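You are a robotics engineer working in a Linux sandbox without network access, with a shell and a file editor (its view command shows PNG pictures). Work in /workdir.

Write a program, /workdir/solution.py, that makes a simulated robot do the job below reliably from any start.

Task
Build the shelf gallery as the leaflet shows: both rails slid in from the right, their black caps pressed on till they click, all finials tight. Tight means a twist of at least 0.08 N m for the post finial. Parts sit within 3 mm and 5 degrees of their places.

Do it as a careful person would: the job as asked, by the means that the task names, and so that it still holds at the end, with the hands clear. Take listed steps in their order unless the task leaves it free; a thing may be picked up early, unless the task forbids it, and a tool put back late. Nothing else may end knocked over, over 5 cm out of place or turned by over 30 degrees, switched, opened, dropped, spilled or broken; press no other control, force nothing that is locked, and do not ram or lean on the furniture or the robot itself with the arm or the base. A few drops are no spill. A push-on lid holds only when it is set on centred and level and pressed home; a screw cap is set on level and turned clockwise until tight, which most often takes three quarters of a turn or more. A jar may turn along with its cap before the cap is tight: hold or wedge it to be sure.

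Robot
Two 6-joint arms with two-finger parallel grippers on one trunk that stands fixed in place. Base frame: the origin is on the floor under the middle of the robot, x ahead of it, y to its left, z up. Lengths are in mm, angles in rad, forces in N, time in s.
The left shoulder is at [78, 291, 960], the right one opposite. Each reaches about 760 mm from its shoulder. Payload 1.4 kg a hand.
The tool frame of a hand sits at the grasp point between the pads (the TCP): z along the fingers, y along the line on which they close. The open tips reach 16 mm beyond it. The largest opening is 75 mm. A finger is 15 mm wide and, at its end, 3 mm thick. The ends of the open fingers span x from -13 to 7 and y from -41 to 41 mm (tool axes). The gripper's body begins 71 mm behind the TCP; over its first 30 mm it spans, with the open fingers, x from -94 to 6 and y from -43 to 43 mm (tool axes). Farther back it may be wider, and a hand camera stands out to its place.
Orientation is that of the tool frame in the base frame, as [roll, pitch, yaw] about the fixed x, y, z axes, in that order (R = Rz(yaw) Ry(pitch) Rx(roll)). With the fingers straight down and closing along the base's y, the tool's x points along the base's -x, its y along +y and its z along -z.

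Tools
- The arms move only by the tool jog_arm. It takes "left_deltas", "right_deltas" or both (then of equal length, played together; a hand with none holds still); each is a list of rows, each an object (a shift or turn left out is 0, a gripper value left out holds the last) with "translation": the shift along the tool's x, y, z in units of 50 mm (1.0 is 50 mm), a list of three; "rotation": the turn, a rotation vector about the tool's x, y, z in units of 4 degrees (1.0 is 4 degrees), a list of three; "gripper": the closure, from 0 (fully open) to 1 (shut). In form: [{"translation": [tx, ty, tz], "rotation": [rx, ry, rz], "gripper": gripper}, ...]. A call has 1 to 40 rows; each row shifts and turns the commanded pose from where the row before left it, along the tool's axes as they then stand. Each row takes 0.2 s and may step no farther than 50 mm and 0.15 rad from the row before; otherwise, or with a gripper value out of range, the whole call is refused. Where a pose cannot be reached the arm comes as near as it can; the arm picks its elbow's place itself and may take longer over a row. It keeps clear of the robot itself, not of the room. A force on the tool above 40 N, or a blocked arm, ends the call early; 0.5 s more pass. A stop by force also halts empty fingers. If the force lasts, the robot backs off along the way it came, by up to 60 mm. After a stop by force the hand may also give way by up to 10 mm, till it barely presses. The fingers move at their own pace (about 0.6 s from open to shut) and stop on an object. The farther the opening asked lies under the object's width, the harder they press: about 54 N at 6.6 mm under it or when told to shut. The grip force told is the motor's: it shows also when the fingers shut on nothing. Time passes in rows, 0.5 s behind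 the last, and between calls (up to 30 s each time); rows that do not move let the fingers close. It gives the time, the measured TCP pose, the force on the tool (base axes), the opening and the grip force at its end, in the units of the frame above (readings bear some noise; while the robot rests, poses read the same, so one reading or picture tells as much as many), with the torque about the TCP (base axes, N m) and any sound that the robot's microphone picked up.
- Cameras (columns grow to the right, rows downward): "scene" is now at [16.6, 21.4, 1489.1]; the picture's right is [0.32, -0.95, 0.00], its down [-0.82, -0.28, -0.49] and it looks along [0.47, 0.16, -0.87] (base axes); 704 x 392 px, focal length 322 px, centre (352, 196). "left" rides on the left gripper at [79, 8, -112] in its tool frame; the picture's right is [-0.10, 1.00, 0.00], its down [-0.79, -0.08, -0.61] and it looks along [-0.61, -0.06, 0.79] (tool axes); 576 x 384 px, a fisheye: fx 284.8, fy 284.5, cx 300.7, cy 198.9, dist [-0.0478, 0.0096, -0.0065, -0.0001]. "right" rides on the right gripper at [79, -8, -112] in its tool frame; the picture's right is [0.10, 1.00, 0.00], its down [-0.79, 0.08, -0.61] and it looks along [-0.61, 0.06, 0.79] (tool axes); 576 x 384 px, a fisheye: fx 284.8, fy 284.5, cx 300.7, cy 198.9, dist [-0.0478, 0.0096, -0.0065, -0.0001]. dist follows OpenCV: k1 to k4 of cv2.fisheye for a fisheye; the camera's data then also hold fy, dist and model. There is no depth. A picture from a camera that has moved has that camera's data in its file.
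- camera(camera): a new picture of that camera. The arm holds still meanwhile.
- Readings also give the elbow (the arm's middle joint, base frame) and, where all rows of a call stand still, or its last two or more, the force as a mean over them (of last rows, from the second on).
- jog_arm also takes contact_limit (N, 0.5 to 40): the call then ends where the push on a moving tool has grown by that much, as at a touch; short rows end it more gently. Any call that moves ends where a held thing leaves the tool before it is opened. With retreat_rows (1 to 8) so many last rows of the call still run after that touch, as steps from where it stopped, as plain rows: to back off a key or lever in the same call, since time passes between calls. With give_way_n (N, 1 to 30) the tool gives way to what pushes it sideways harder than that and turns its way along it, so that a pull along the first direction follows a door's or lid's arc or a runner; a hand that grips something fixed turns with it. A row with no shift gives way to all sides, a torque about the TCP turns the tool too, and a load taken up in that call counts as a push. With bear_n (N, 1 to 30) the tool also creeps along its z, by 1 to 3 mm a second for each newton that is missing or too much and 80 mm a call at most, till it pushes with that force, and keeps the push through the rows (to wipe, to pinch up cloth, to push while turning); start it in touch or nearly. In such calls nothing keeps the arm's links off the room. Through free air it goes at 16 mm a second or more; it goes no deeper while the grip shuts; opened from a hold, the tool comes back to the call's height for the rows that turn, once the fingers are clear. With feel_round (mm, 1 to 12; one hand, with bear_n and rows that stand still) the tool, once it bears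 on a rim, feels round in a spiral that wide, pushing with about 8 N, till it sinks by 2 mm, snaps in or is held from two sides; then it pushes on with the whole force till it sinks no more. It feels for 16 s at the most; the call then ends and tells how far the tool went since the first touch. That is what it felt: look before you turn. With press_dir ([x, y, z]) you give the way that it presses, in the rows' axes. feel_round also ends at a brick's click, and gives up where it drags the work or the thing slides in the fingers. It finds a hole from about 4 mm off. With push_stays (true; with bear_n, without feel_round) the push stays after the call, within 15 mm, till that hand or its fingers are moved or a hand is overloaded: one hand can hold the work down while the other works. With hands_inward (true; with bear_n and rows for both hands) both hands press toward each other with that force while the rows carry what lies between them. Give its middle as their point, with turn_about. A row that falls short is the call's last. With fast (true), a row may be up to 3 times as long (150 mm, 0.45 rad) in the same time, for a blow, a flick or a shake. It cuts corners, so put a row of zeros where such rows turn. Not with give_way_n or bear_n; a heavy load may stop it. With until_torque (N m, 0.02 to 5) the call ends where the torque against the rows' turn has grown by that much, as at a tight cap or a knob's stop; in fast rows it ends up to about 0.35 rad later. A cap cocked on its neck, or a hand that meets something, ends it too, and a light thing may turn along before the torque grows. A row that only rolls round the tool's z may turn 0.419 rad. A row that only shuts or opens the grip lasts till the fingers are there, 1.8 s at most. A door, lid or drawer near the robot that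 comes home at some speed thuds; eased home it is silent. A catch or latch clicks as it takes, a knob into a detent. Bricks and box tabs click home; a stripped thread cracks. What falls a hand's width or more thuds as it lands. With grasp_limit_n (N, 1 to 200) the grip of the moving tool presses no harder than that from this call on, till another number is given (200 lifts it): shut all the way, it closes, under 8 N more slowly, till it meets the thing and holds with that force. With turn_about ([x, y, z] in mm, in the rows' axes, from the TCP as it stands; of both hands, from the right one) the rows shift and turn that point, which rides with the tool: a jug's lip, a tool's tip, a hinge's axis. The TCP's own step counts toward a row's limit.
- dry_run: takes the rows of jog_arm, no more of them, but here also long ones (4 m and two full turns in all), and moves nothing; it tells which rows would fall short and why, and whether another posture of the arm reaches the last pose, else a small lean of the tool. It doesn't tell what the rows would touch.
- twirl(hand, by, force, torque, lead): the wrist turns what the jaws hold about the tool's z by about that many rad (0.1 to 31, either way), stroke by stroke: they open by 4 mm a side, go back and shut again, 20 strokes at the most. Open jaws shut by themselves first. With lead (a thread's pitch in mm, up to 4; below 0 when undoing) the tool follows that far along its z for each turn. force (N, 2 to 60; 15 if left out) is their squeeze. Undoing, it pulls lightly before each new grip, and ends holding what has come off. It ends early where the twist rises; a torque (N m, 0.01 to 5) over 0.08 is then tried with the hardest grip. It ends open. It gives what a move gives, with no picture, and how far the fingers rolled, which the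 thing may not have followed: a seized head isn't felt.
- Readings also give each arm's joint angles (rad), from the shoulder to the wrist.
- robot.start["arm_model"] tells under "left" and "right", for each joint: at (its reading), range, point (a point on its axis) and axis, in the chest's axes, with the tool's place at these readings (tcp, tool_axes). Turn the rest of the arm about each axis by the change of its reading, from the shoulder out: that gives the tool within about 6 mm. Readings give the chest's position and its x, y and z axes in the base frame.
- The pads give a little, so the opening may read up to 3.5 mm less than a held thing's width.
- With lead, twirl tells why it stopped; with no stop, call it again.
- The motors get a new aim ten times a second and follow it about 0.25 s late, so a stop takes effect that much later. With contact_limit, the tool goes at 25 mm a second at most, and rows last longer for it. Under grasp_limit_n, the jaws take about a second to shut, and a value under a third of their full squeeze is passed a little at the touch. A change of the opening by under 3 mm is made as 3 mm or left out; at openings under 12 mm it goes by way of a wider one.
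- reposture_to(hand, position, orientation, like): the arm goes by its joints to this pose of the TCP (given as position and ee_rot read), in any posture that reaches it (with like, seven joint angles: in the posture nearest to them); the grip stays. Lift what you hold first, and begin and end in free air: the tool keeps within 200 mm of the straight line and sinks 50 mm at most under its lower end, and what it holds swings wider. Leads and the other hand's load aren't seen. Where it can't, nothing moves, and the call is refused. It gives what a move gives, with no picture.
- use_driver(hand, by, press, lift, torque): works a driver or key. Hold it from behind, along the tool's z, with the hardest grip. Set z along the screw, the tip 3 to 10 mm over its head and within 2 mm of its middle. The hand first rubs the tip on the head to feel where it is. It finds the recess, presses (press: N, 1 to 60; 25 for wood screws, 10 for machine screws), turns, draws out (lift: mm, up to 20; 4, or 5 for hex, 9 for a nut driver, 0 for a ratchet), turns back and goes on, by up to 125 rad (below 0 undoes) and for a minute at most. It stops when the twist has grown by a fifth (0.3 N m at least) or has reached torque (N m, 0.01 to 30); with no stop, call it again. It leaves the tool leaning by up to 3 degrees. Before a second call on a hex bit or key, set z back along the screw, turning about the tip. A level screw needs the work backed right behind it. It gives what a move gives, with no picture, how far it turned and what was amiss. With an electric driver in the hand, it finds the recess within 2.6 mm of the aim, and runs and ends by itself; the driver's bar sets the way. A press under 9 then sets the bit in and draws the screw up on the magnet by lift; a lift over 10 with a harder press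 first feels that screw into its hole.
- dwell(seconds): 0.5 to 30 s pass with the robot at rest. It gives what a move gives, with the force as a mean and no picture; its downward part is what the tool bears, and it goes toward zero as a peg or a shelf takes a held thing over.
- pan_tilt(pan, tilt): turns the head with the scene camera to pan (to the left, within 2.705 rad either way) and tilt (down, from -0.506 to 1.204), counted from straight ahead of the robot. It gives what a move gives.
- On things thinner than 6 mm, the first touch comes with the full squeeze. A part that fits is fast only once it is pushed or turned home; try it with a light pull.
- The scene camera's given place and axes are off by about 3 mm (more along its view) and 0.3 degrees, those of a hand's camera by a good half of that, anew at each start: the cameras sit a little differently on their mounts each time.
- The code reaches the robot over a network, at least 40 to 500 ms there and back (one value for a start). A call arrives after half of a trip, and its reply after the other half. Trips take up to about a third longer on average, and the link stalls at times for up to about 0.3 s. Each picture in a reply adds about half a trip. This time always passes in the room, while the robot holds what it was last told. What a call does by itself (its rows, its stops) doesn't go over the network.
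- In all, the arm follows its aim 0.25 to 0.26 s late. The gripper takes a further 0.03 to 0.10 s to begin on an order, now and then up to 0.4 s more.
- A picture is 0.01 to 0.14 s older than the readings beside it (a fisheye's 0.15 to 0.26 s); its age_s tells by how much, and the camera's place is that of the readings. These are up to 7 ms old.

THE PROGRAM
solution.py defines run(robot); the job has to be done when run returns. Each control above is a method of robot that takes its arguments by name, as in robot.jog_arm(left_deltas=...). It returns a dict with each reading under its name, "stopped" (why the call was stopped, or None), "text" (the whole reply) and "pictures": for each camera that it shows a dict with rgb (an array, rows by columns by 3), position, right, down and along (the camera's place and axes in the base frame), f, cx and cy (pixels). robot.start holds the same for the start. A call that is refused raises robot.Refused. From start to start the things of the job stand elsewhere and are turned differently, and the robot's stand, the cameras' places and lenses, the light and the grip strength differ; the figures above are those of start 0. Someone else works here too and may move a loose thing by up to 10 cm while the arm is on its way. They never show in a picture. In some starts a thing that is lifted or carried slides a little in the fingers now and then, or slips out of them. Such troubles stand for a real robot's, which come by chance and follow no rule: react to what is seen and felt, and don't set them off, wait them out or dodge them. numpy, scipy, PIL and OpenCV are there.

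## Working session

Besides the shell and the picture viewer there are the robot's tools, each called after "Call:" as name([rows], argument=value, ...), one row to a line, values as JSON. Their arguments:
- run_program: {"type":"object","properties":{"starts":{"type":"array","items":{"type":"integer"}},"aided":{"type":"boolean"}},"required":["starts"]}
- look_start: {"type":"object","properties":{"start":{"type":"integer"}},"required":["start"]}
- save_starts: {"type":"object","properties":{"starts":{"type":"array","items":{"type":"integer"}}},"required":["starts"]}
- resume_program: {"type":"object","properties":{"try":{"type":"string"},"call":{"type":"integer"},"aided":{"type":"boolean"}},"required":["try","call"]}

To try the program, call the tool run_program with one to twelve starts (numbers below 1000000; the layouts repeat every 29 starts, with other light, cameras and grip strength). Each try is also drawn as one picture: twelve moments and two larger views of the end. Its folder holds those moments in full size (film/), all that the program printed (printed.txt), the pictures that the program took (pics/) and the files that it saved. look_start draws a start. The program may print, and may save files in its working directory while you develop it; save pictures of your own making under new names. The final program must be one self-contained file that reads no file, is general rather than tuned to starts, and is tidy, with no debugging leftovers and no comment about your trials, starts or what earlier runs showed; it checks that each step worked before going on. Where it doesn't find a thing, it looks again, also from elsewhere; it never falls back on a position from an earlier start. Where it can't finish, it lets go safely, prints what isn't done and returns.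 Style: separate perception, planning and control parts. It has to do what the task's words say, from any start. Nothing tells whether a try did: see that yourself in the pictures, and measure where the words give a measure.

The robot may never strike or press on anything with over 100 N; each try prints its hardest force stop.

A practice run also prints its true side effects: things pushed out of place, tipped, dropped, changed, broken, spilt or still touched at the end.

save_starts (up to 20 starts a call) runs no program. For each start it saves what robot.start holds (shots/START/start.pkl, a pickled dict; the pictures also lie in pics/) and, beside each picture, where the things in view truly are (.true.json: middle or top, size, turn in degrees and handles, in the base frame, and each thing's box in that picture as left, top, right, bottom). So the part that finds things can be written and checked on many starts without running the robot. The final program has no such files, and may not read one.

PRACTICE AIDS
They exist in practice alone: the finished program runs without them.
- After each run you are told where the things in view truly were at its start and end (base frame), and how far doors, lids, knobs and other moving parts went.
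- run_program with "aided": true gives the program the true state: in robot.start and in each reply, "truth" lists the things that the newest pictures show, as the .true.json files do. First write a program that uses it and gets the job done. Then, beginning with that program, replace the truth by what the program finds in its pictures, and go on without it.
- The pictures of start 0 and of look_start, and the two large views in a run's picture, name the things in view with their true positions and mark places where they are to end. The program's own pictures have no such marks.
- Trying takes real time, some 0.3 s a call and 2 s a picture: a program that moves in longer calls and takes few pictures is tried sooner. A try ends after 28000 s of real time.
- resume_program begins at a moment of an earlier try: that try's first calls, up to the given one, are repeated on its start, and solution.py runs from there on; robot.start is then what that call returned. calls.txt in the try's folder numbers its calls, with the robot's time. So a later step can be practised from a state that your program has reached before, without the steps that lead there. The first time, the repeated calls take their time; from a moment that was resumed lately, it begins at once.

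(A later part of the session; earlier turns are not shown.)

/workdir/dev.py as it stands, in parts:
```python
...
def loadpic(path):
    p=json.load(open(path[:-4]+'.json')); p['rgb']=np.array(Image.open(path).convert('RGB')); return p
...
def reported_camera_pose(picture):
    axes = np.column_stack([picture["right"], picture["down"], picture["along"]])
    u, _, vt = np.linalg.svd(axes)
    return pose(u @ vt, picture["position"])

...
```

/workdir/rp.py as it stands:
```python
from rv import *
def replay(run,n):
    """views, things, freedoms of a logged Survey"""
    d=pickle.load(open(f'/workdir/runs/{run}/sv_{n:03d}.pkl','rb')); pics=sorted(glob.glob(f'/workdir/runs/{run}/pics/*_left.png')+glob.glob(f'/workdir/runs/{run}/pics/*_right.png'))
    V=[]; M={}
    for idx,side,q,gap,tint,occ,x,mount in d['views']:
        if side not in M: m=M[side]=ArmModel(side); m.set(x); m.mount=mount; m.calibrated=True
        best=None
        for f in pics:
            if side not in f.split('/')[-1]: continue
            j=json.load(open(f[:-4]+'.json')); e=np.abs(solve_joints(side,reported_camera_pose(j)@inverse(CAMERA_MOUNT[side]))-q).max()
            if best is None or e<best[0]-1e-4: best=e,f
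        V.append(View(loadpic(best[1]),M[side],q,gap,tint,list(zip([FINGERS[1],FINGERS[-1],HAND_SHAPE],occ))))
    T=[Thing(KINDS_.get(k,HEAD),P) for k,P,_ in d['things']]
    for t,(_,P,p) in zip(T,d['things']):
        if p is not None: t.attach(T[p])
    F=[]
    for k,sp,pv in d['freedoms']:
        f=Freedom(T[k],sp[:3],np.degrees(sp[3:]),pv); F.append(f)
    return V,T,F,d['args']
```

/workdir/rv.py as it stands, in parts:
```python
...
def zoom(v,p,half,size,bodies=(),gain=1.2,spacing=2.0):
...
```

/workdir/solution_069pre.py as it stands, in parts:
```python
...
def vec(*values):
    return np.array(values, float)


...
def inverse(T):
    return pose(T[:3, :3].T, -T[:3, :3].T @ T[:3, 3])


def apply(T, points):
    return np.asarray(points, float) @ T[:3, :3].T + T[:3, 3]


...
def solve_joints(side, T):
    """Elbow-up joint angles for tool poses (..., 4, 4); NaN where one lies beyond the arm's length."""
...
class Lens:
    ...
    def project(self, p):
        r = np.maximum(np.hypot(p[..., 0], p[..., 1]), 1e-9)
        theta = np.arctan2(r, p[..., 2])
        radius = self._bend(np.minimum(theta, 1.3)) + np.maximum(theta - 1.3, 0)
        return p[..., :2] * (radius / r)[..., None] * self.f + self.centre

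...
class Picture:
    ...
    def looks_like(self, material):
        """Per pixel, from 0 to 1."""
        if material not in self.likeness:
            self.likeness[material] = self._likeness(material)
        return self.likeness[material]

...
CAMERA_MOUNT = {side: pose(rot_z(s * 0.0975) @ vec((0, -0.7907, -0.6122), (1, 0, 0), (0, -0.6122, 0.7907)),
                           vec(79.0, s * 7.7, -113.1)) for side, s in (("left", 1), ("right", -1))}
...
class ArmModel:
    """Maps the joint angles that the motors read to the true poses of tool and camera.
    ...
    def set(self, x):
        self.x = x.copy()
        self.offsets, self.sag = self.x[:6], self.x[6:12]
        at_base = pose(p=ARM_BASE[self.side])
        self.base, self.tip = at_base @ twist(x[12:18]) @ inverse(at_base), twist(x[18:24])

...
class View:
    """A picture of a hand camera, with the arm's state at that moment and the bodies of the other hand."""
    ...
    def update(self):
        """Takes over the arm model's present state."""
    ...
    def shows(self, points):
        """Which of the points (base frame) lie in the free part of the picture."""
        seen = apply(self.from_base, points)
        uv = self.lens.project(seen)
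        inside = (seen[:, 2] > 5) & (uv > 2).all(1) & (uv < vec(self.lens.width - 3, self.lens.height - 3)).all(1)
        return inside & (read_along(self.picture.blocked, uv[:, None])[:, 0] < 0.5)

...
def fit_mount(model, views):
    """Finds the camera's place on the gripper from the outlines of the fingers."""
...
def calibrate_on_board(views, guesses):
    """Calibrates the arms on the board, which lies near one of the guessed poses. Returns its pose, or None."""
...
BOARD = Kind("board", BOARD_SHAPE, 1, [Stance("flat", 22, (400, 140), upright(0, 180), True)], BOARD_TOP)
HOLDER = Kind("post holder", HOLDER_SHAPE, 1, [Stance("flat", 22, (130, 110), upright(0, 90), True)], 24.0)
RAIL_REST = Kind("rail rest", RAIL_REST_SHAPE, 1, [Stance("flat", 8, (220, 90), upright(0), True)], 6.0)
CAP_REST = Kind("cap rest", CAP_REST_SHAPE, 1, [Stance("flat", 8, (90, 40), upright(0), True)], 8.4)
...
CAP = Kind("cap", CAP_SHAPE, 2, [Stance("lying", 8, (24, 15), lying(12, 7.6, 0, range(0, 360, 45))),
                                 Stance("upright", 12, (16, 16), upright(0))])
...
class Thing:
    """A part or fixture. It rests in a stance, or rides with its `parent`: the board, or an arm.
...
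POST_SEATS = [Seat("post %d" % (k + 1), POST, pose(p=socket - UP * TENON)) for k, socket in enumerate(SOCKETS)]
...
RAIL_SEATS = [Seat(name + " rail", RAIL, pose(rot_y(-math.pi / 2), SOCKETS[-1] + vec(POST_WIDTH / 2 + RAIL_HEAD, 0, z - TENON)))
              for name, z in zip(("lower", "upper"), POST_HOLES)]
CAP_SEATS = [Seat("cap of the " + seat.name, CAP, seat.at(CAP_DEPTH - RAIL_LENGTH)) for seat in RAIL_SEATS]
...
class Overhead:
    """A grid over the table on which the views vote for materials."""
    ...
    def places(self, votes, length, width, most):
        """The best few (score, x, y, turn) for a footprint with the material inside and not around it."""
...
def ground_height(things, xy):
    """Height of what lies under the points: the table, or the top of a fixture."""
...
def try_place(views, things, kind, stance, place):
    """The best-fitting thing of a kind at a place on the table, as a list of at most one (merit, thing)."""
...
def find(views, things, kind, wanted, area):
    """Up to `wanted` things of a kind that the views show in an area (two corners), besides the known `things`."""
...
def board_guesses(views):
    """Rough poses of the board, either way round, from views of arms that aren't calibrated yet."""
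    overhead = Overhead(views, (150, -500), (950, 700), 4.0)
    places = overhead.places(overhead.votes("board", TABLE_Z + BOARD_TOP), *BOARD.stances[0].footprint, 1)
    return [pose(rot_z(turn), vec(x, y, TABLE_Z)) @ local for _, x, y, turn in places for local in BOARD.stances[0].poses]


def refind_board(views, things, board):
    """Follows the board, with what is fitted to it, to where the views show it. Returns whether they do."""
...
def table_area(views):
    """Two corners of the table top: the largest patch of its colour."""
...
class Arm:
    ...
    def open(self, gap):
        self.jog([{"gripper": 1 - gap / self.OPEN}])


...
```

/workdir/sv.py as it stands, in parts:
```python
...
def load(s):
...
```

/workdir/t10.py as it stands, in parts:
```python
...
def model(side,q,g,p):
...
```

```bash
cd /workdir; cat rs.py; cat t_dry.py; ls runs/076_start250/pics | grep png | tr '\n' ' ' | cut -c1-5000; cat mont.py
```

```text
from rp import *
import builtins,re; P=builtins.print
def tour_views(run,b,last,count=17):
    """views of the tour that ended at call `last`"""
    pics=sorted((int(f.split('/')[-1].split('_')[0]),f) for f in glob.glob(f'/workdir/runs/{run}/pics/*.png'))
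    first=[int(l.split()[0]) for l in open(f'/workdir/runs/{run}/calls.txt') if l.strip().endswith('camera') and int(l.split()[0])<=last][-count:]
    V=[]; off=pics[3][0]-3 if pics[3][0]<10 else 0
    cams=[int(l.split()[0]) for l in open(f'/workdir/runs/{run}/calls.txt') if l.strip().endswith('camera')]
    for c,(n,f) in zip(cams,pics[3:]):
        if c in first:
            sd='left' if 'left' in f.split('/')[-1] else 'right'; raw=loadpic(f)
            V.append(View(raw,b.arms[sd].model,solve_joints(sd,reported_camera_pose(raw)@inverse(CAMERA_MOUNT[sd])),75,b.arms[sd].table_tint))
    return V
"""offline: can a part dropped anywhere be brought to its seat?  python t_dry.py KIND N SEED"""
from rs import *
import sys,time
np.set_printoptions(precision=1,suppress=True,linewidth=200)
class Reached(Exception): pass
class DryArm(FakeArm):
    held=None; gap=75.; OPEN=75.
class Dry(Job):
    def __init__(s,run,ck):
        s.arms={k:DryArm(k) for k in ('left','right')}; s.shunned=[]; load_state(s,f'/workdir/runs/{run}/{ck}'); s.trace=[]
        for k,a in s.arms.items(): a.pose=PARKING[k]; a.q=a.model.joints(a.pose)
        s.arms['left'].partner,s.arms['right'].partner=s.arms['right'],s.arms['left']
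    def take(s,thing,arm,grasp,width,slack=4.5):
        s.trace.append(('haul ' if slack>5 else 'take ')+arm.side[0]); arm.gap=min(width,20)
        thing.parent,thing.local,thing.seat,arm.held=arm,inverse(grasp),None,thing
    def set_down(s,arm,targets,stance,costs=0.0):
        thing,gap=arm.held,arm.gap+FINGER_ROOM; tools=targets@inverse(thing.local)
        costs=costs+rate_tools(s.room(arm,alone=True),with_approach(tools),gap,0.0)
        if not np.isfinite(costs.min()): raise Setback('no way to set down')
        thing.parent=None; arm.held=None; thing.local=targets[costs.argmin()]; thing.stance=stance; s.trace.append('%s@%s'%(stance.name,thing.middle[:2].round()))
    def travel(s,*a,**k): raise Reached
def stage(run,kind,rng):
    cks=sorted(glob.glob(f'/workdir/runs/{run}/ck_*.pkl'),key=lambda f:int(f.split('_')[-1][:-4])); good=[]
    for f in cks:
        b=Dry(run,f.split('/')[-1]); nxt=[x for x in b.steps() if x not in b.fast]
        if nxt and nxt[0].kind is kind and not any(a.held for a in b.arms.values()) and not b.seated(nxt[0]): good.append((b,nxt[0]))
    return good[rng.integers(len(good))] if good else (None,None)
if __name__=='__main__':
    kind=KINDS_[sys.argv[1]]; rng=np.random.default_rng(int(sys.argv[3])); runs=sorted(d.split('/')[-1] for d in glob.glob('/workdir/runs/04[147]_start*')); n=0; bad=0
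    while n<int(sys.argv[2]):
        run=runs[rng.integers(len(runs))]; b,seat=stage(run,kind,rng)
        if b is None: continue
        loose=[t for t in b.things if t.kind is kind and t.parent is None]
        if not loose: continue
        part=loose[0]; b.things=[t for t in b.things if t not in loose[1:]]; others=[t for t in b.things if t is not part]
        stance=[x for x in kind.stances if x.name=='lying'][0]; room=Room(None,others,b.clutter)
        for _ in range(200):
            xy=vec(rng.uniform(b.area[0][0]+30,680),rng.uniform(-400,600)); g=float(ground_height(others,xy))
            T=pose(rot_z(rng.uniform(0,6.28)),vec(*xy,g))@stance.poses[rng.integers(len(stance.poses))]
            if room.part_clearance(kind,shifted(T,6*UP)[None])[0]>0: break
        else: continue
        part.local,part.stance=T,stance; n+=1; t0=time.time(); at=part.middle; res='FAIL'
        near=bead_gap(placed_beads(T[None],BEADS[kind]),room.beads)[0]; wall=room.part_clearance(kind,shifted(T,20*UP)[None])[0]
        for tried in range(4):
            try: {POST:b.fit_post,RAIL:b.fit_rail,CAP:b.fit_cap,FINIAL:b.fit_finial}[kind](seat)
            except Reached: res='ok'; break
            except Setback as e:
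                b.trace.append('<%s>'%str(e)[:18])
                if str(e).startswith('no way'): break
        bad+=res!='ok'
        if res!='ok' or len(b.trace)>4 or len(sys.argv)>4: P(n,res,run,seat.name,at,'axis %.0f'%math.degrees(math.atan2(T[1,2],T[0,2])),'onboard',apply(inverse(b.board.pose),at)[:2].round(),'near %.0f'%near,'%.0fs'%(time.time()-t0),' '.join(b.trace),flush=True)
    P('failed',bad,'of',n)
000_left.png 000_right.png 000_scene.png 004_left.png 006_left.png 009_left.png 011_left.png 014_left.png 016_left.png 019_left.png 021_left.png 024_left.png 028_right.png 030_right.png 033_right.png 035_right.png 038_right.png 040_right.png 043_right.png 045_right.png 050_right.png 078_left.png 083_left.png 087_left.png 092_left.png 096_left.png 1002_left.png 1006_left.png 1010_left.png 1014_left.png 1018_left.png 101_left.png 1022_left.png 1026_left.png 1030_left.png 1037_right.png 1041_right.png 1045_right.png 1049_right.png 1053_right.png 1057_right.png 105_left.png 1062_right.png 1066_right.png 1070_right.png 1081_left.png 1085_left.png 1089_left.png 1093_left.png 1097_left.png 1101_left.png 1105_left.png 1109_left.png 110_left.png 1113_left.png 1121_right.png 1125_right.png 1129_right.png 1133_right.png 1137_right.png 1141_right.png 1145_right.png 1149_right.png 114_left.png 1153_right.png 1184_left.png 1188_left.png 1192_left.png 1196_left.png 1200_left.png 1204_left.png 1208_left.png 1212_left.png 1216_left.png 1223_right.png 1227_right.png 122_right.png 1231_right.png 1235_right.png 1239_right.png 1243_right.png 1247_right.png 1251_right.png 1263_left.png 1267_left.png 1271_left.png 1275_left.png 1279_left.png 127_right.png 1283_left.png 1287_left.png 1291_left.png 1295_left.png 1302_right.png 1306_right.png 1310_right.png 1314_right.png 1318_right.png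 131_right.png 1322_right.png 1326_right.png 1330_right.png 1341_left.png 1345_left.png 1349_left.png 1353_left.png 1358_left.png 135_right.png 1362_left.png 1366_left.png 1370_left.png 1374_left.png 1381_right.png 1385_right.png 1389_right.png 1393_right.png 1397_right.png 1401_right.png 1405_right.png 1409_right.png 140_right.png 144_right.png 149_right.png 153_right.png 158_left.png 171_left.png 175_right.png 176_left.png 197_left.png 201_right.png 202_left.png 218_left.png 223_left.png 234_left.png 238_right.png 239_left.png 252_left.png 257_left.png 273_left.png 277_right.png 278_left.png 291_left.png 296_left.png 309_left.png 314_right.png 315_left.png 327_left.png 331_left.png 345_left.png 349_right.png 350_left.png 363_left.png 371_left.png 383_left.png 388_right.png 389_left.png 406_left.png 407_left.png 415_left.png 419_left.png 449_left.png 454_left.png 486_right.png 501_right.png 506_left.png 507_right.png 511_left.png 539_left.png 554_left.png 559_right.png 560_left.png 578_left.png 579_left.png 586_left.png 590_left.png 621_left.png 625_left.png 656_right.png 668_left.png 672_left.png 676_left.png 680_left.png 684_left.png 688_left.png 692_left.png 696_left.png 700_left.png 707_right.png 711_right.png 716_right.png 720_right.png 724_right.png 728_right.png 732_right.png 736_right.png 747_left.png 751_left.png 755_left.png 759_left.png 763_left.png 767_left.png 772_left.png 776_left.png 780_left.png 787_right.png 791_right.png 795_right.png 799_right.png 803_right.png 807_right.png 811_right.png 815_right.png 820_right.png 831_left.png 835_left.png 839_left.png 843_left.png 847_left.png 851_left.png 855_left.png 859_left.png 863_left.png 870_right.png 874_right.png 878_right.png 883_right.png 887_right.png 891_right.png 895_right.png 899_right.png 903_right.png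 914_left.png 918_left.png 922_left.png 927_left.png 931_left.png 935_left.png 939_left.png 943_left.png 947_left.png 954_right.png 958_right.png 962_right.png 966_right.png 970_right.png 974_right.png 978_right.png 982_right.png 987_right.png 998_left.png 
import sys
from PIL import Image, ImageDraw
def mont(files,out,cols=2,scale=1.4,rot=True,crop=None):
    ims=[]
    for f in files:
        im=Image.open(f).convert('RGB')
        if rot and ('left' in f.split('/')[-1] or 'right' in f.split('/')[-1]): im=im.rotate(180)
        if crop: im=im.crop(crop)
        im=im.resize((int(im.width*scale),int(im.height*scale)),Image.LANCZOS)
        ImageDraw.Draw(im).text((3,3),f.split('/')[-1],fill=(255,255,0))
        ims.append(im)
    w=max(i.width for i in ims);h=max(i.height for i in ims)
    W=Image.new('RGB',(w*cols,h*((len(ims)+cols-1)//cols)))
    for k,im in enumerate(ims): W.paste(im,((k%cols)*w,(k//cols)*h))
    W.save(out)
if __name__=='__main__':
    import argparse
    a=argparse.ArgumentParser();a.add_argument('files',nargs='+');a.add_argument('-o',default='v/a.png');a.add_argument('-c',type=int,default=2);a.add_argument('-s',type=float,default=1.4);a.add_argument('-k',default=None)
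    a=a.parse_args(); mont(a.files,a.o,a.c,a.s,crop=tuple(map(int,a.k.split(','))) if a.k else None)
```

```bash
cd /workdir; R=runs/076_start250; python mont.py $R/pics/656_right.png $R/pics/820_right.png $R/pics/903_right.png $R/pics/987_right.png $R/pics/1070_right.png $R/pics/1153_right.png -c 2 -s 1.3; grep -n "" $R/calls.txt | sed -n '585,612p;1085,1125p' | cut -c1-150; cat rp.py
```

```text
585:585 1053.7 s jog_arm
586:586 1054.5 s reposture_to
587:587 1055.0 s dry_run
588:588 1062.8 s jog_arm
589:589 1063.5 s reposture_to
590:590 1065.3 s jog_arm
591:591 1066.3 s jog_arm
592:592 1068.0 s jog_arm
593:593 1069.0 s jog_arm
594:594 1070.0 s jog_arm
595:595 1071.9 s jog_arm
596:596 1073.3 s dry_run
597:597 1080.1 s jog_arm
598:598 1080.9 s reposture_to
599:599 1081.0 s dry_run
600:600 1088.0 s jog_arm
601:601 1088.7 s reposture_to
602:602 1088.8 s camera
603:603 1089.9 s jog_arm
604:604 1090.8 s jog_arm
605:605 1091.8 s jog_arm
606:606 1093.1 s jog_arm
607:607 1093.2 s dry_run
608:608 1100.4 s jog_arm
609:609 1101.2 s reposture_to
610:610 1101.3 s dry_run
611:611 1104.6 s jog_arm
612:612 1105.4 s reposture_to
1085:1085 1695.6 s reposture_to
1086:1086 1695.7 s camera
1087:1087 1718.8 s dry_run
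1088:1088 1724.4 s jog_arm
1089:1089 1725.1 s reposture_to
1090:1090 1725.2 s camera
1091:1091 1727.1 s jog_arm
1092:1092 1728.1 s jog_arm
1093:1093 1730.1 s jog_arm
1094:1094 1731.0 s jog_arm
1095:1095 1732.0 s jog_arm
1096:1096 1733.0 s jog_arm
1097:1097 1734.1 s jog_arm
1098:1098 1735.9 s jog_arm
1099:1099 1736.3 s dry_run
1100:1100 1742.8 s jog_arm
1101:1101 1743.6 s reposture_to
1102:1102 1745.2 s jog_arm
1103:1103 1746.8 s jog_arm
1104:1104 1747.7 s jog_arm
1105:1105 1749.5 s jog_arm
1106:1106 1750.8 s jog_arm
1107:1107 1751.8 s jog_arm
1108:1108 1754.2 s jog_arm
1109:1109 1755.1 s jog_arm
1110:1110 1755.9 s jog_arm
1111:1111 1757.3 s jog_arm
1112:1112 1758.2 s jog_arm
1113:1113 1761.2 s jog_arm
1114:1114 1761.3 s dry_run
1115:1115 1766.1 s jog_arm
1116:1116 1766.9 s reposture_to
1117:1117 1767.0 s dry_run
1118:1118 1769.9 s jog_arm
1119:1119 1770.7 s reposture_to
1120:1120 1770.8 s camera
1121:1121 1770.9 s dry_run
1122:1122 1772.8 s jog_arm
1123:1123 1773.6 s reposture_to
1124:1124 1773.7 s camera
1125:1125 1773.8 s dry_run
from rv import *
def replay(run,n):
    """views, things, freedoms of a logged Survey"""
    d=pickle.load(open(f'/workdir/runs/{run}/sv_{n:03d}.pkl','rb')); pics=sorted(glob.glob(f'/workdir/runs/{run}/pics/*_left.png')+glob.glob(f'/workdir/runs/{run}/pics/*_right.png'))
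    V=[]; M={}
    for idx,side,q,gap,tint,occ,x,mount in d['views']:
        if side not in M: m=M[side]=ArmModel(side); m.set(x); m.mount=mount; m.calibrated=True
        best=None
        for f in pics:
            if side not in f.split('/')[-1]: continue
            j=json.load(open(f[:-4]+'.json')); e=np.abs(solve_joints(side,reported_camera_pose(j)@inverse(CAMERA_MOUNT[side]))-q).max()
            if best is None or e<best[0]-1e-4: best=e,f
        V.append(View(loadpic(best[1]),M[side],q,gap,tint,list(zip([FINGERS[1],FINGERS[-1],HAND_SHAPE],occ))))
    T=[Thing(KINDS_.get(k,HEAD),P) for k,P,_ in d['things']]
    for t,(_,P,p) in zip(T,d['things']):
        if p is not None: t.attach(T[p])
    F=[]
    for k,sp,pv in d['freedoms']:
        f=Freedom(T[k],sp[:3],np.degrees(sp[3:]),pv); F.append(f)
    return V,T,F,d['args']
```

View /workdir/v/a.png

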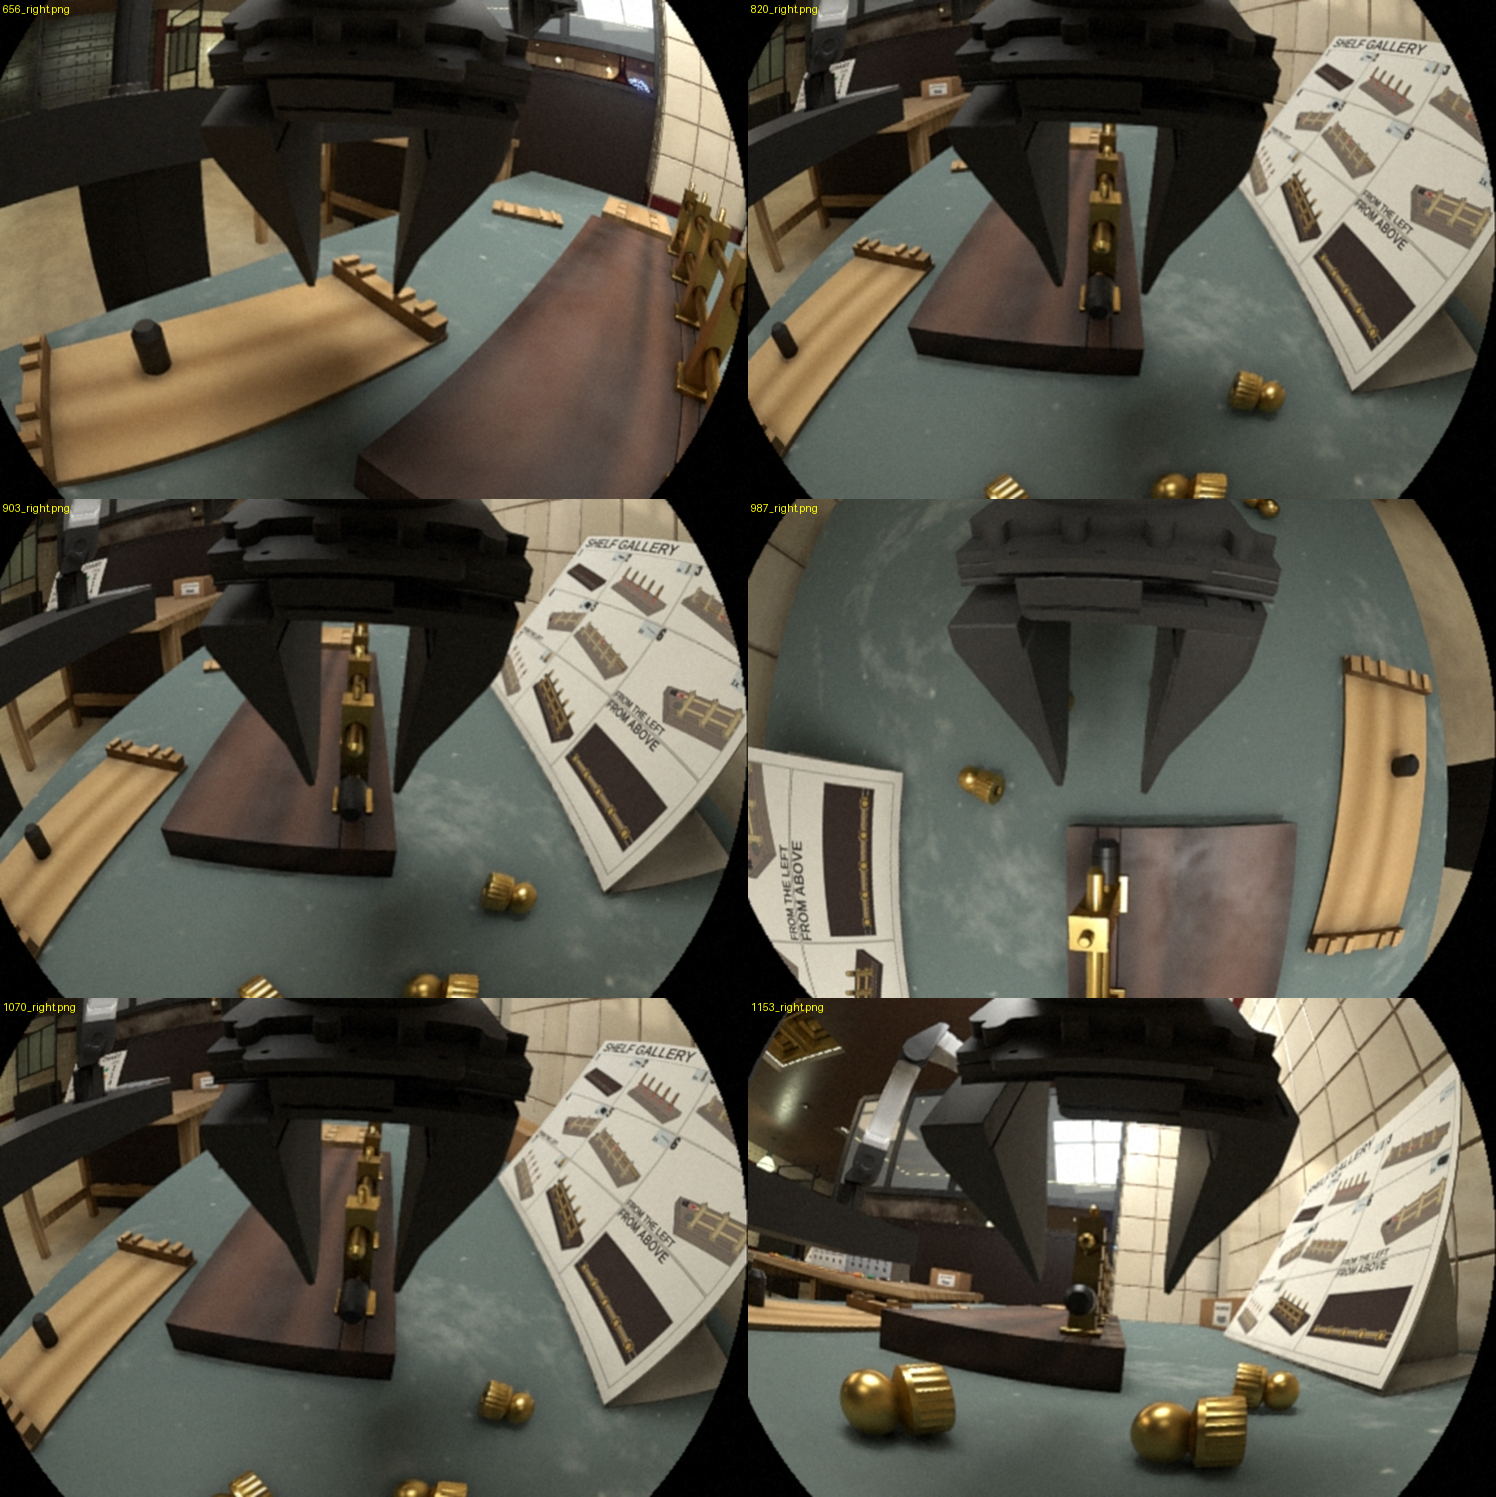

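```bash
cd /workdir; cat rv.py; cat src/calib.py; grep -n "CAP_SHAPE\|RAIL_REST_SHAPE" -A4 src/parts.py; sed -n 1,110p src/edges.py
```

```text
from dev import *
exec(open('/workdir/x/util.py').read())
class FakeArm:
    def __init__(s,side): s.side=side; s.model=ArmModel(side); s.reply=None; s.pose=np.eye(4)
    def note(s,r): pass
class FB: pass
def state(run,name):
    b=FB(); b.arms={k:FakeArm(k) for k in ('left','right')}; load_state(b,f'/workdir/runs/{run}/{name}'); return b
def view(b,run,n,gap=75):
    f=glob.glob(f'/workdir/runs/{run}/pics/{n:03d}_*.png')[0]; sd='left' if 'left' in f.split('/')[-1] else 'right'; raw=loadpic(f)
    return View(raw,b.arms[sd].model,solve_joints(sd,reported_camera_pose(raw)@inverse(CAMERA_MOUNT[sd])),gap,b.arms[sd].table_tint)
def onboard(v,B):
    f=sight_board(v,B,(14,8,4,2.5)); v.camera=B@f.camera_on_board; v.from_base=inverse(v.camera); return f
def zoom(v,p,half,size,bodies=(),gain=1.2,spacing=2.0):
    c=apply(v.from_base,p); uv=v.lens.project(c); s=size/(2*half*285/np.linalg.norm(c))
    A=np.array([[-s,0,size/2+s*uv[0]],[0,-s,size/2+s*uv[1]]])
    im=cv2.warpAffine(np.clip(v.picture.rgb*gain,0,255).astype('u1'),A,(size,size),flags=cv2.INTER_CUBIC)
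    for k,(sh,T) in enumerate(bodies):
        m=EdgeMatches(v.picture,sh,v.from_base@T,[(a,v.from_base@t) for j,(a,t) in enumerate(bodies) if j!=k],2.5,spacing)
        for q in m.uv: cv2.circle(im,tuple(np.round((A@[*q,1])*16).astype(int).tolist()),16,(0,255,255),-1,cv2.LINE_AA,4)
    return im


# ----------------------------------------------------------------------------
# Perception: where an arm truly is, and the views of its camera
# ----------------------------------------------------------------------------
class ArmModel:
    """Maps the joint angles that the motors read to the true poses of tool and camera.

    Its parameters are the joints' offsets, their sag under load, and small misplacements of base and tool."""

    MEAN = np.concatenate([np.zeros(6), np.radians([0, 0.08, -0.2, 0.6, 0.25, 0.7]), np.zeros(12)])
    SPREAD = np.concatenate([np.radians([1, 1.2, 2.5, 3, 1, 3]), np.radians([0.01, 0.05, 0.3, 0.3, 0.2, 0.3]),
                             [10, 5, 3, 0.003, 0.003, 0.003], [1.5, 1.2, 1.2, 0.002, 0.002, 0.002]])

    def __init__(self, side):
        self.side = side
        self.mount = CAMERA_MOUNT[side]
        self.calibrated = False
        self.set(self.MEAN)

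    def set(self, x):
        self.x = x.copy()
        self.offsets, self.sag = self.x[:6], self.x[6:12]
        at_base = pose(p=ARM_BASE[self.side])
        self.base, self.tip = at_base @ twist(x[12:18]) @ inverse(at_base), twist(x[18:24])

    def tool(self, q, load=None):
        load = gravity_load(self.side, q) if load is None else load
        return self.base @ forward(self.side, q + self.offsets + self.sag * load) @ self.tip

    def rough_joints(self, T):
        """Readings for true tool poses (..., 4, 4), leaving out the sag."""
        return solve_joints(self.side, inverse(self.base) @ T @ inverse(self.tip)) - self.offsets

    def joints(self, T):
        q = self.rough_joints(T)
        return q if np.isnan(q).any() else q - self.sag * gravity_load(self.side, q)


class View:
    """A picture of a hand camera, with the arm's state at that moment and the bodies of the other hand."""

    def __init__(self, raw, model, q, gap, table_tint=None, occluders=()):
        self.picture, self.occluders = Picture(raw, table_tint), list(occluders)
        self.lens, self.model, self.q, self.gap = self.picture.lens, model, q, gap
        self.load = gravity_load(model.side, q)
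        self.update()

    def update(self):
        """Takes over the arm model's present state."""
        self.tool = self.model.tool(self.q, self.load)
        self.camera = self.tool @ self.model.mount
        self.from_base, self.from_tool = inverse(self.camera), inverse(self.model.mount)
        self.hand_mask = self.picture.rim | self.mask_of(hand_bodies(self.model.side, self.gap), self.from_tool, 8)
        fingers = self.mask_of(finger_bodies(self.gap), self.from_tool, 3 if self.model.calibrated else 8)
        self.picture.blocked = (self.hand_mask | fingers).astype(np.float32)

    def shows(self, points):
        """Which of the points (base frame) lie in the free part of the picture."""
        seen = apply(self.from_base, points)
        uv = self.lens.project(seen)
        inside = (seen[:, 2] > 5) & (uv > 2).all(1) & (uv < vec(self.lens.width - 3, self.lens.height - 3)).all(1)
        return inside & (read_along(self.picture.blocked, uv[:, None])[:, 0] < 0.5)

    def may_show(self, thing):
        seen = apply(self.from_base, thing.middle)
        reach = np.linalg.norm(seen)
        return seen[2] + thing.shape.radius > 0.5 * reach and reach < 600 + thing.shape.radius

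    def mask_of(self, bodies, to_camera, grow):
        return silhouette(self.lens, [(shape, to_camera @ T) for shape, T in bodies], grow)


def fit_mount(model, views):
    """Finds the camera's place on the gripper from the outlines of the fingers."""
    nominal, sightings = CAMERA_MOUNT[model.side], []
    for view in views:
        view.picture.blocked = view.hand_mask.astype(np.float32)
        sightings += [Sighting(view.picture, shape, lambda x, T=T: inverse(nominal @ twist(x)) @ T, creases=False)
                      for shape, T in finger_bodies(view.gap)]
    fit = Fit(sightings, [1.2, 1.2, 2.2, 0.001, 0.001, 0.001], reaches=(10, 6, 4, 2.5))
    if fit.share > 0.4:
        model.mount = nominal @ twist(fit.x)
    for view in views:
        view.update()


def sight_board(view, board_pose, reaches=(30, 20, 10, 5, 3, 2.5)):
    """Fit of the camera's pose to the board in one view; its parameters turn and shift the camera."""
    place = Sighting(view.picture, BOARD_SHAPE, lambda x: inverse(view.camera @ twist(x)) @ board_pose)
    fit = Fit([place], [15, 15, 15, 0.08, 0.08, 0.08], reaches=reaches)
    fit.camera_on_board = inverse(board_pose) @ view.camera @ twist(fit.x)
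    return fit


def calibrate(board_pose, sighted):
    """Adjusts the arm models and the board's place on the table to (view, board fit) pairs.

    Returns the board's pose and each pair's misfit in standard deviations."""
    models = list({view.model.side: view.model for view, _ in sighted}.values())
    unmodelled = np.diag(vec(0.7, 0.7, 0.7, 0.0025, 0.0025, 0.0025) ** 2)
    whiten = [np.linalg.inv(np.linalg.cholesky(fit.covariance + unmodelled)) for _, fit in sighted]
    mean = np.concatenate([np.zeros(3)] + [m.MEAN for m in models])
    spread = np.concatenate([[50, 50, 0.2]] + [m.SPREAD for m in models])

    def board_at(z):
        x = z * spread
        return board_pose @ pose(rot_z(x[2]), vec(x[0], x[1], 0))

    def misfits(z):
        for model, x in zip(models, np.split((mean + z * spread)[3:], len(models))):
            model.set(x)
        board = board_at(z)
        cameras = [view.model.tool(view.q, view.load) @ view.model.mount for view, _ in sighted]
        return np.array([W @ untwist(inverse(board @ fit.camera_on_board) @ camera)
                         for W, camera, (_, fit) in zip(whiten, cameras, sighted)])

    z = (np.concatenate([np.zeros(3)] + [m.x for m in models]) - mean) / spread
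    for _ in range(4):
        now = misfits(z)
        slope = np.stack([(misfits(z + 1e-3 * e) - now) / 1e-3 for e in np.eye(len(z))], -1)
        weight = 1 / np.sqrt(1 + (now ** 2).mean(1) / 4)
        A, b = (slope * weight[:, None, None]).reshape(-1, len(z)), (now * weight[:, None]).ravel()
        z = z - np.linalg.solve(A.T @ A + np.eye(len(z)), A.T @ b + z)
    return board_at(z), np.sqrt((misfits(z) ** 2).mean(1))


def calibrate_on_board(views, guesses):
    """Calibrates the arms on the board, which lies near one of the guessed poses. Returns its pose, or None."""
    def sound(sighted):
        return [(view, fit) for view, fit in sighted if fit.share > 0.6 and fit.extent[0] > 60]

    rated = [(T, [(view, sight_board(view, T)) for view in views]) for T in guesses]
    board, sighted = max(rated, key=lambda entry: sum(fit.support[0] * fit.share for _, fit in entry[1]))
    for _ in range(2):
        if min(sum(view.model.side == side for view, _ in sound(sighted)) for side in ARM_BASE) < 3:
            return None
        board, _ = calibrate(board, sound(sighted))
        for view in views:
            view.update()
        sighted = [(view, sight_board(view, board, (8, 4, 2.5))) for view in views]
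    return board
39:CAP_SHAPE = Shape("black", [turned((7.6, 0), (7.6, 19.5), (4.7, CAP_LENGTH))])
40-HOLDER_SHAPE = slab("wood", 130, 110, 24)
41-CAP_REST_SHAPE = slab("wood", 90, 40, 9.5)
42:RAIL_REST_SHAPE = Shape("wood", [box((-110, 110), (-45, 45), (0, 6))] +
43-                        [box((94 * s, 106 * s), (-42, 42), (6, 17)) for s in (1, -1)])
44-
45-
46-def finger_shape(sign):


# ----------------------------------------------------------------------------
# Perception: colour channels of a picture, and fitting shapes to its edges
# ----------------------------------------------------------------------------
def ramp(x, zero_at, one_at):
    return np.clip((x - zero_at) / (one_at - zero_at), 0, 1)


def closed(image, size):
    """The image with dips narrower than `size` pixels filled."""
    return cv2.morphologyEx(image, cv2.MORPH_CLOSE, np.ones((size, size), np.uint8))


class Picture:
    """A picture with one channel per material that is high on that material and low around it."""

    def __init__(self, raw, table_tint=None):
        self.lens = Lens(raw)
        self.rgb = raw["rgb"].astype(np.float32)
        smooth = cv2.GaussianBlur(self.rgb, (0, 0), 0.6)
        log = np.log(smooth + 6)
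        red, yellow = log[..., 0] - log[..., 1], log[..., 1] - log[..., 2]
        self.light = np.log(smooth.mean(2) + 6)
        self.tint, self.table_share = self._table_tint(red, yellow, self.light)
        if table_tint is not None and self.table_share < 0.08:
            self.tint = table_tint
        self.red, self.yellow = red - float(self.tint[0]), yellow - float(self.tint[1])
        self.brass = np.maximum(ramp(self.yellow - 2 * self.red, -0.25, -0.17) * ramp(self.yellow, 0.1, 0.25),
                                ramp(self.yellow, 0.5, 0.6))
        self.glare = self._glare(smooth, -vec(raw["right"], raw["down"], raw["along"]) @ UP)
        v, u = np.indices(red.shape)
        self.rim = (np.hypot(u - self.lens.centre[0], v - self.lens.centre[1]) > 0.99 * self.lens.f[0]).astype(np.uint8)
        self.blocked = self.rim.astype(np.float32)
        self.likeness = {}

    @staticmethod
    def _table_tint(red, yellow, light):
        """Log chroma of the blue-green table top: the least red of the picture's large areas."""
        lit = light[::3, ::3] > math.log(45)
        u, v = (cv2.blur(c, (3, 3))[::3, ::3][lit] for c in (red, yellow))
        if len(u) < 100:
            return vec(-0.13, 0.03), 0.0
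        near = np.abs(u - np.percentile(u, 4)) < 0.04
        tint = vec(np.median(u[near]), np.median(v[near]))
        return tint, near.sum() / lit.size * (tint[0] < 0)

    def _glare(self, smooth, downward):
        """Bright spots amid brass, and burnt-out patches that border on it.

        These are small, except where a level face is seen from right above."""
        bright = ramp(smooth[..., 0], 200, 245) * ramp(smooth[..., 1], 170, 220)
        level = smooth[..., :2].min(2)
        burnt = ramp(level / max(np.percentile(level, 99.95), 205), 0.72, 0.88)
        cores = cv2.dilate((burnt == 1).astype(np.uint8), np.ones((5, 5), np.uint8))
        _, labels, stats, middles = cv2.connectedComponentsWithStats(cores)
        area, brassy = stats[:, cv2.CC_STAT_AREA], np.bincount(labels.ravel(), self.brass.ravel())
        from_above = self.lens.rays(middles) @ downward > 0.93
        patches = np.where(from_above, (area < 12000) & (brassy > 0.005 * area), (area < 4000) & (brassy > 0.03 * area))
        return np.maximum(bright * closed(self.brass, 21), burnt * patches[labels])

    def looks_like(self, material):
        """Per pixel, from 0 to 1."""
        if material not in self.likeness:
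            self.likeness[material] = self._likeness(material)
        return self.likeness[material]

    def _likeness(self, material):
        red, yellow = self.red, self.yellow
        if material == "brass":
            return np.maximum(self.brass, self.glare)
        if material == "wood":
            return ramp(red, 0.14, 0.22) * ramp(yellow - red, -0.14, -0.08) * ramp(yellow - 2 * red, -0.12, -0.2)
        if material == "board":
            return ramp(red - yellow, 0.09, 0.16) * ramp(red, 0.13, 0.2)
        if material == "table":
            return ramp(red, 0.085, 0.05) * ramp(yellow, 0.12, 0.07)
        dark = ramp(closed(self.light, 45) - self.light, 0.25, 0.55)
        return closed(dark * ramp(red, 0.02, 0.06) * ramp(red + yellow, 0.65, 0.45), 7)

    def channel(self, material):
        if material == "brass":
            return np.maximum(np.minimum(self.yellow, 0.9), 0.7 * self.glare) / 0.25
        if material == "board":
            return np.minimum(self.red, 0.3) / 0.1
        if material == "wood":
            return np.minimum(self.red + self.yellow, 0.8) / 0.3
        return -self.light / 0.35


def read_along(image, uv):
    return cv2.remap(image, uv[..., 0].astype(np.float32), uv[..., 1].astype(np.float32), cv2.INTER_LINEAR,
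                     borderMode=cv2.BORDER_REPLICATE)


class EdgeMatches:
    """Samples on a shape's visible edges, each with the picture's edges found along its normal."""

    CANDIDATES = 4

    def __init__(self, picture, shape, T, others, reach, spacing=4.0, creases=True):
        lens = self.lens = picture.lens
        eye = -T[:3, :3].T @ T[:3, 3]
        points, tangents, inward, kinds, weights = shape.edge_samples(eye, spacing / lens.f[0])
        rays = apply(T, points)
        uv = lens.project(rays)
        along = lens.project(rays + 0.2 * tangents @ T[:3, :3].T) - uv
        along /= np.maximum(np.linalg.norm(along, axis=1, keepdims=True), 1e-9)
        normals = along[:, ::-1] * vec(1, -1)
        inward /= np.linalg.norm(inward, axis=1, keepdims=True)
```

```bash
cd /workdir; cat > t_250.py <<'EOF'
from rp import *
import sys,time,builtins,pickle; P=builtins.print
np.set_printoptions(precision=2,suppress=True,linewidth=200)
run='076_start250'
pics=sorted((int(f.split('/')[-1].split('_')[0]),f) for f in glob.glob(f'/workdir/runs/{run}/pics/*.png'))[3:]
M={s:ArmModel(s) for s in ('left','right')}; tint={}
def mk(f,gap=75):
    sd='left' if 'left' in f.split('/')[-1] else 'right'; raw=loadpic(f)
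    v=View(raw,M[sd],solve_joints(sd,reported_camera_pose(raw)@inverse(CAMERA_MOUNT[sd])),gap,tint.get(sd))
    if v.picture.table_share>0.15: tint.setdefault(sd,v.picture.tint)
    return v
V=[mk(f) for n,f in pics[:17]]
if os.path.exists('v/c250.pkl'):
    d,B=pickle.load(open('v/c250.pkl','rb'))
    for s in M: M[s].set(d[s][0]); M[s].mount=d[s][1]; M[s].calibrated=True
    for v in V: v.update()
else:
    for s in M: fit_mount(M[s],[v for v in V if v.model.side==s][:4]); M[s].calibrated=True
    for v in V: v.update()
    B=calibrate_on_board(V,board_guesses(V)); pickle.dump(({s:(M[s].x,M[s].mount) for s in M},B),open('v/c250.pkl','wb'))
area=table_area(V); board=Thing(BOARD,B,BOARD.stances[0]); P(B[:3,3])
def built():
    T=[board]
    for seat in POST_SEATS+RAIL_SEATS+CAP_SEATS[:1]:
        t=Thing(seat.kind,seat.pose); t.parent=board; t.seat=seat; T.append(t)
    return T
if __name__=='__main__':
  for lo,hi in ((668,736),(747,815)):
    W=[mk(f) for n,f in pics if lo<=n<=hi]; T=built(); refind_board(W,T,board)
    for kind in (HOLDER,RAIL_REST,CAP_REST):
        f=find(W,T,kind,1,area); T+=f; P(kind.name,[t.middle for t in f])
    oh=Overhead(W,*area,2.0); g=ground_height(T,oh.xy)
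    for st in CAP.stances:
        votes=oh.votes('black',st.level+g,[(t.shape,t.pose) for t in T if t.shape.material=='black'])
        for pl in oh.places(votes,*st.footprint,4):
            P(st.name,np.array(pl),[(round(m,2),t.middle) for m,t in try_place(W,T,CAP,st,pl)])
        P('true',st.name,[(round(m,2),t.middle) for m,t in try_place(W,T,CAP,st,(0,323,-84,0))], votes[tuple(((vec(323,-84)-area[0])/2).round().astype(int))])
    p=vec(323,-84,747); ims=[]
    for v in W:
        if v.shows(p[None])[0]:
            a=zoom(v,p,30,160); rgb=v.picture.rgb; v.picture.rgb=np.dstack([v.picture.looks_like('black')*210]*3); b=zoom(v,p,30,160); v.picture.rgb=rgb
            u=v.lens.project(apply(v.from_base,p)).round().astype(int); P('  ',v.model.side,u,'red %.2f yellow %.2f light %.2f'%tuple(c[u[1]-1:u[1]+2,u[0]-1:u[0]+2].mean() for c in (v.picture.red,v.picture.yellow,v.picture.light)))
            ims.append(np.vstack([a,b]))
    cv2.imwrite('v/z%d.png'%lo,np.hstack(ims)[...,::-1])
EOF
head -20 dev.py; time python t_250.py
```

```text
import sys,json,pickle,glob,os
import numpy as np, cv2
from PIL import Image
np.set_printoptions(precision=3,suppress=True,linewidth=170)
ORDER=open('/workdir/src/ORDER').read().split()
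for f in ORDER:
    exec(compile(open(f'/workdir/src/{f}.py').read(),f'/workdir/src/{f}.py','exec'))
def loadpic(path):
    p=json.load(open(path[:-4]+'.json')); p['rgb']=np.array(Image.open(path).convert('RGB')); return p
def boxedges(sx,sy,z0,z1,cx=0,cy=0):
    c=[(cx-sx/2,cy-sy/2),(cx+sx/2,cy-sy/2),(cx+sx/2,cy+sy/2),(cx-sx/2,cy+sy/2)]
    E=[]
    for i in range(4):
        a,b=c[i],c[(i+1)%4]
        E+=[((*a,z0),(*b,z0)),((*a,z1),(*b,z1)),((*a,z0),(*a,z1))]
    return np.array(E,float)
def drawedges(img,lens,C,E,s,col=(0,255,0)):
    for a,b in E:
        P=np.linspace(a,b,20); uv=lens.project(apply(inverse(C),P))
        cv2.polylines(img,[np.round(((uv+.5)*s-.5)*16).astype(np.int32)],False,col,1,cv2.LINE_AA,4)
[489.6  140.56 730.  ]
post holder [array([491.07, 450.66, 743.92])]
rail rest [array([327.77, -56.98, 738.89])]
cap rest [array([344.81, 322.18, 733.84])]
lying [  0.65 527.   -51.     2.36] [(np.float64(0.42), array([533.65, -40.21, 762.74]))]
lying [  0.51 531.   249.     1.57] [(np.float64(0.32), array([533.89, 243.58, 761.97]))]
lying [  0.5  533.   271.     1.57] [(np.float64(0.28), array([539.18, 278.81, 762.42]))]
lying [  0.44 529.   169.     1.57] [(np.float64(0.2), array([532.01, 166.12, 761.99]))]
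true lying [(np.float64(0.38), array([314.46, -90.25, 744.03]))] -0.49285853
upright [  0.48 529.   251.     0.  ] [(np.float64(0.16), array([530.73, 255.83, 765.86]))]
upright [  0.44 529.   271.     0.  ] [(np.float64(0.23), array([531.4 , 279.04, 766.35]))]
upright [  0.42 523.   101.     0.  ] [(np.float64(0.15), array([526.79, 101.73, 765.87]))]
upright [  0.42 521.    15.     0.  ] [(np.float64(0.16), array([522.78,  14.05, 765.91]))]
true upright [(np.float64(0.81), array([313.2 , -86.66, 748.13]))] -0.69230574
   left [149 126] red 0.30 yellow 0.32 light 4.90
   left [212 168] red 0.33 yellow 0.32 light 4.76
   left [161 153] red 0.33 yellow 0.32 light 4.53
   left [145 145] red 0.37 yellow 0.41 light 3.99
   left [118 234] red 0.30 yellow 0.32 light 5.02
   right [350 108] red 0.22 yellow 0.15 light 4.49
   right [467 151] red 0.31 yellow 0.32 light 4.89
post holder [array([490.84, 450.23, 743.94])]
rail rest [array([326.33, -59.77, 738.19])]
cap rest [array([345.15, 322.26, 733.83])]
lying [  0.57 529.   -51.     2.36] [(np.float64(0.49), array([529.67, -52.03, 761.3 ]))]
lying [  0.5  531.   247.     1.57] [(np.float64(0.3), array([533.28, 243.35, 762.08]))]
lying [  0.48 527.    91.     1.57] [(np.float64(0.26), array([529.37,  87.75, 761.06]))]
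lying [  0.47 525.     9.     1.57] [(np.float64(0.22), array([529.91,   3.43, 761.77]))]
true lying [(np.float64(0.44), array([312.98, -82.05, 744.54]))] -0.64867604
upright [  0.52 529.   247.     0.  ] [(np.float64(0.28), array([530.92, 238.79, 766.13]))]
upright [  0.5 737.  -53.    0. ] [(np.float64(0.22), array([736.2 , -52.3 , 742.76]))]
upright [  0.45 539.   -57.     0.  ] [(np.float64(0.27), array([534.69, -57.86, 765.64]))]
upright [  0.45 527.   183.     0.  ] [(np.float64(0.13), array([529.37, 181.28, 765.74]))]
true upright [(np.float64(0.79), array([313.04, -86.57, 748.39]))] -0.8598478
   left [63 72] red 0.29 yellow 0.29 light 4.78
   left [141 115] red 0.30 yellow 0.32 light 4.89
   left [ 82 114] red 0.33 yellow 0.34 light 4.44
   left [ 44 125] red 0.34 yellow 0.36 light 4.28
   left [ 36 137] red 0.30 yellow 0.32 light 4.91
   right [303  98] red 0.28 yellow 0.21 light 4.10
   right [385 162] red 0.31 yellow 0.31 light 4.91
   right [500 100] red 0.30 yellow 0.30 light 4.93
real	0m12.627s
user	0m12.494s
sys	0m0.340s
```

```bash
cd /workdir; sed -i 's/vec(323,-84,747)/vec(313,-86.6,748)/; s/vec(323,-84)/vec(313,-86.6)/' t_250.py; python t_250.py | grep -v "^lying\|^upright"; python - <<'EOF'
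from PIL import Image
a,b=Image.open('/workdir/v/z668.png'),Image.open('/workdir/v/z747.png')
W=Image.new('RGB',(max(a.width,b.width),a.height*2)); W.paste(a,(0,0)); W.paste(b,(0,a.height)); W.save('/workdir/v/a.png')
EOF
```

```text
[489.6  140.56 730.  ]
post holder [array([491.07, 450.66, 743.92])]
rail rest [array([327.77, -56.98, 738.89])]
cap rest [array([344.81, 322.18, 733.84])]
true lying [(np.float64(0.38), array([314.46, -90.25, 744.03]))] -0.024321595
true upright [(np.float64(0.81), array([313.2 , -86.66, 748.13]))] 0.49433222
   left [142 124] red 0.28 yellow 0.21 light 3.45
   left [205 163] red 0.29 yellow 0.19 light 3.39
   left [154 154] red 0.29 yellow 0.21 light 3.34
   left [141 147] red 0.31 yellow 0.30 light 3.22
   left [113 231] red 0.30 yellow 0.30 light 3.49
   right [349 100] red 0.10 yellow -0.04 light 4.41
   right [473 149] red 0.28 yellow 0.37 light 3.24
post holder [array([490.84, 450.23, 743.94])]
rail rest [array([326.33, -59.77, 738.19])]
cap rest [array([345.15, 322.26, 733.83])]
true lying [(np.float64(0.44), array([312.98, -82.05, 744.54]))] -0.028800579
true upright [(np.float64(0.79), array([313.04, -86.57, 748.39]))] 0.6656181
   left [58 69] red 0.25 yellow 0.17 light 3.56
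   left [137 108] red 0.26 yellow 0.16 light 3.59
   left [ 76 113] red 0.28 yellow 0.23 light 3.48
   left [ 40 126] red 0.26 yellow 0.20 light 3.53
   left [ 33 132] red 0.24 yellow 0.14 light 3.58
   right [305  89] red 0.14 yellow -0.00 light 3.80
   right [392 162] red 0.32 yellow 0.26 light 3.25
   right [504  94] red 0.27 yellow 0.28 light 3.38
```

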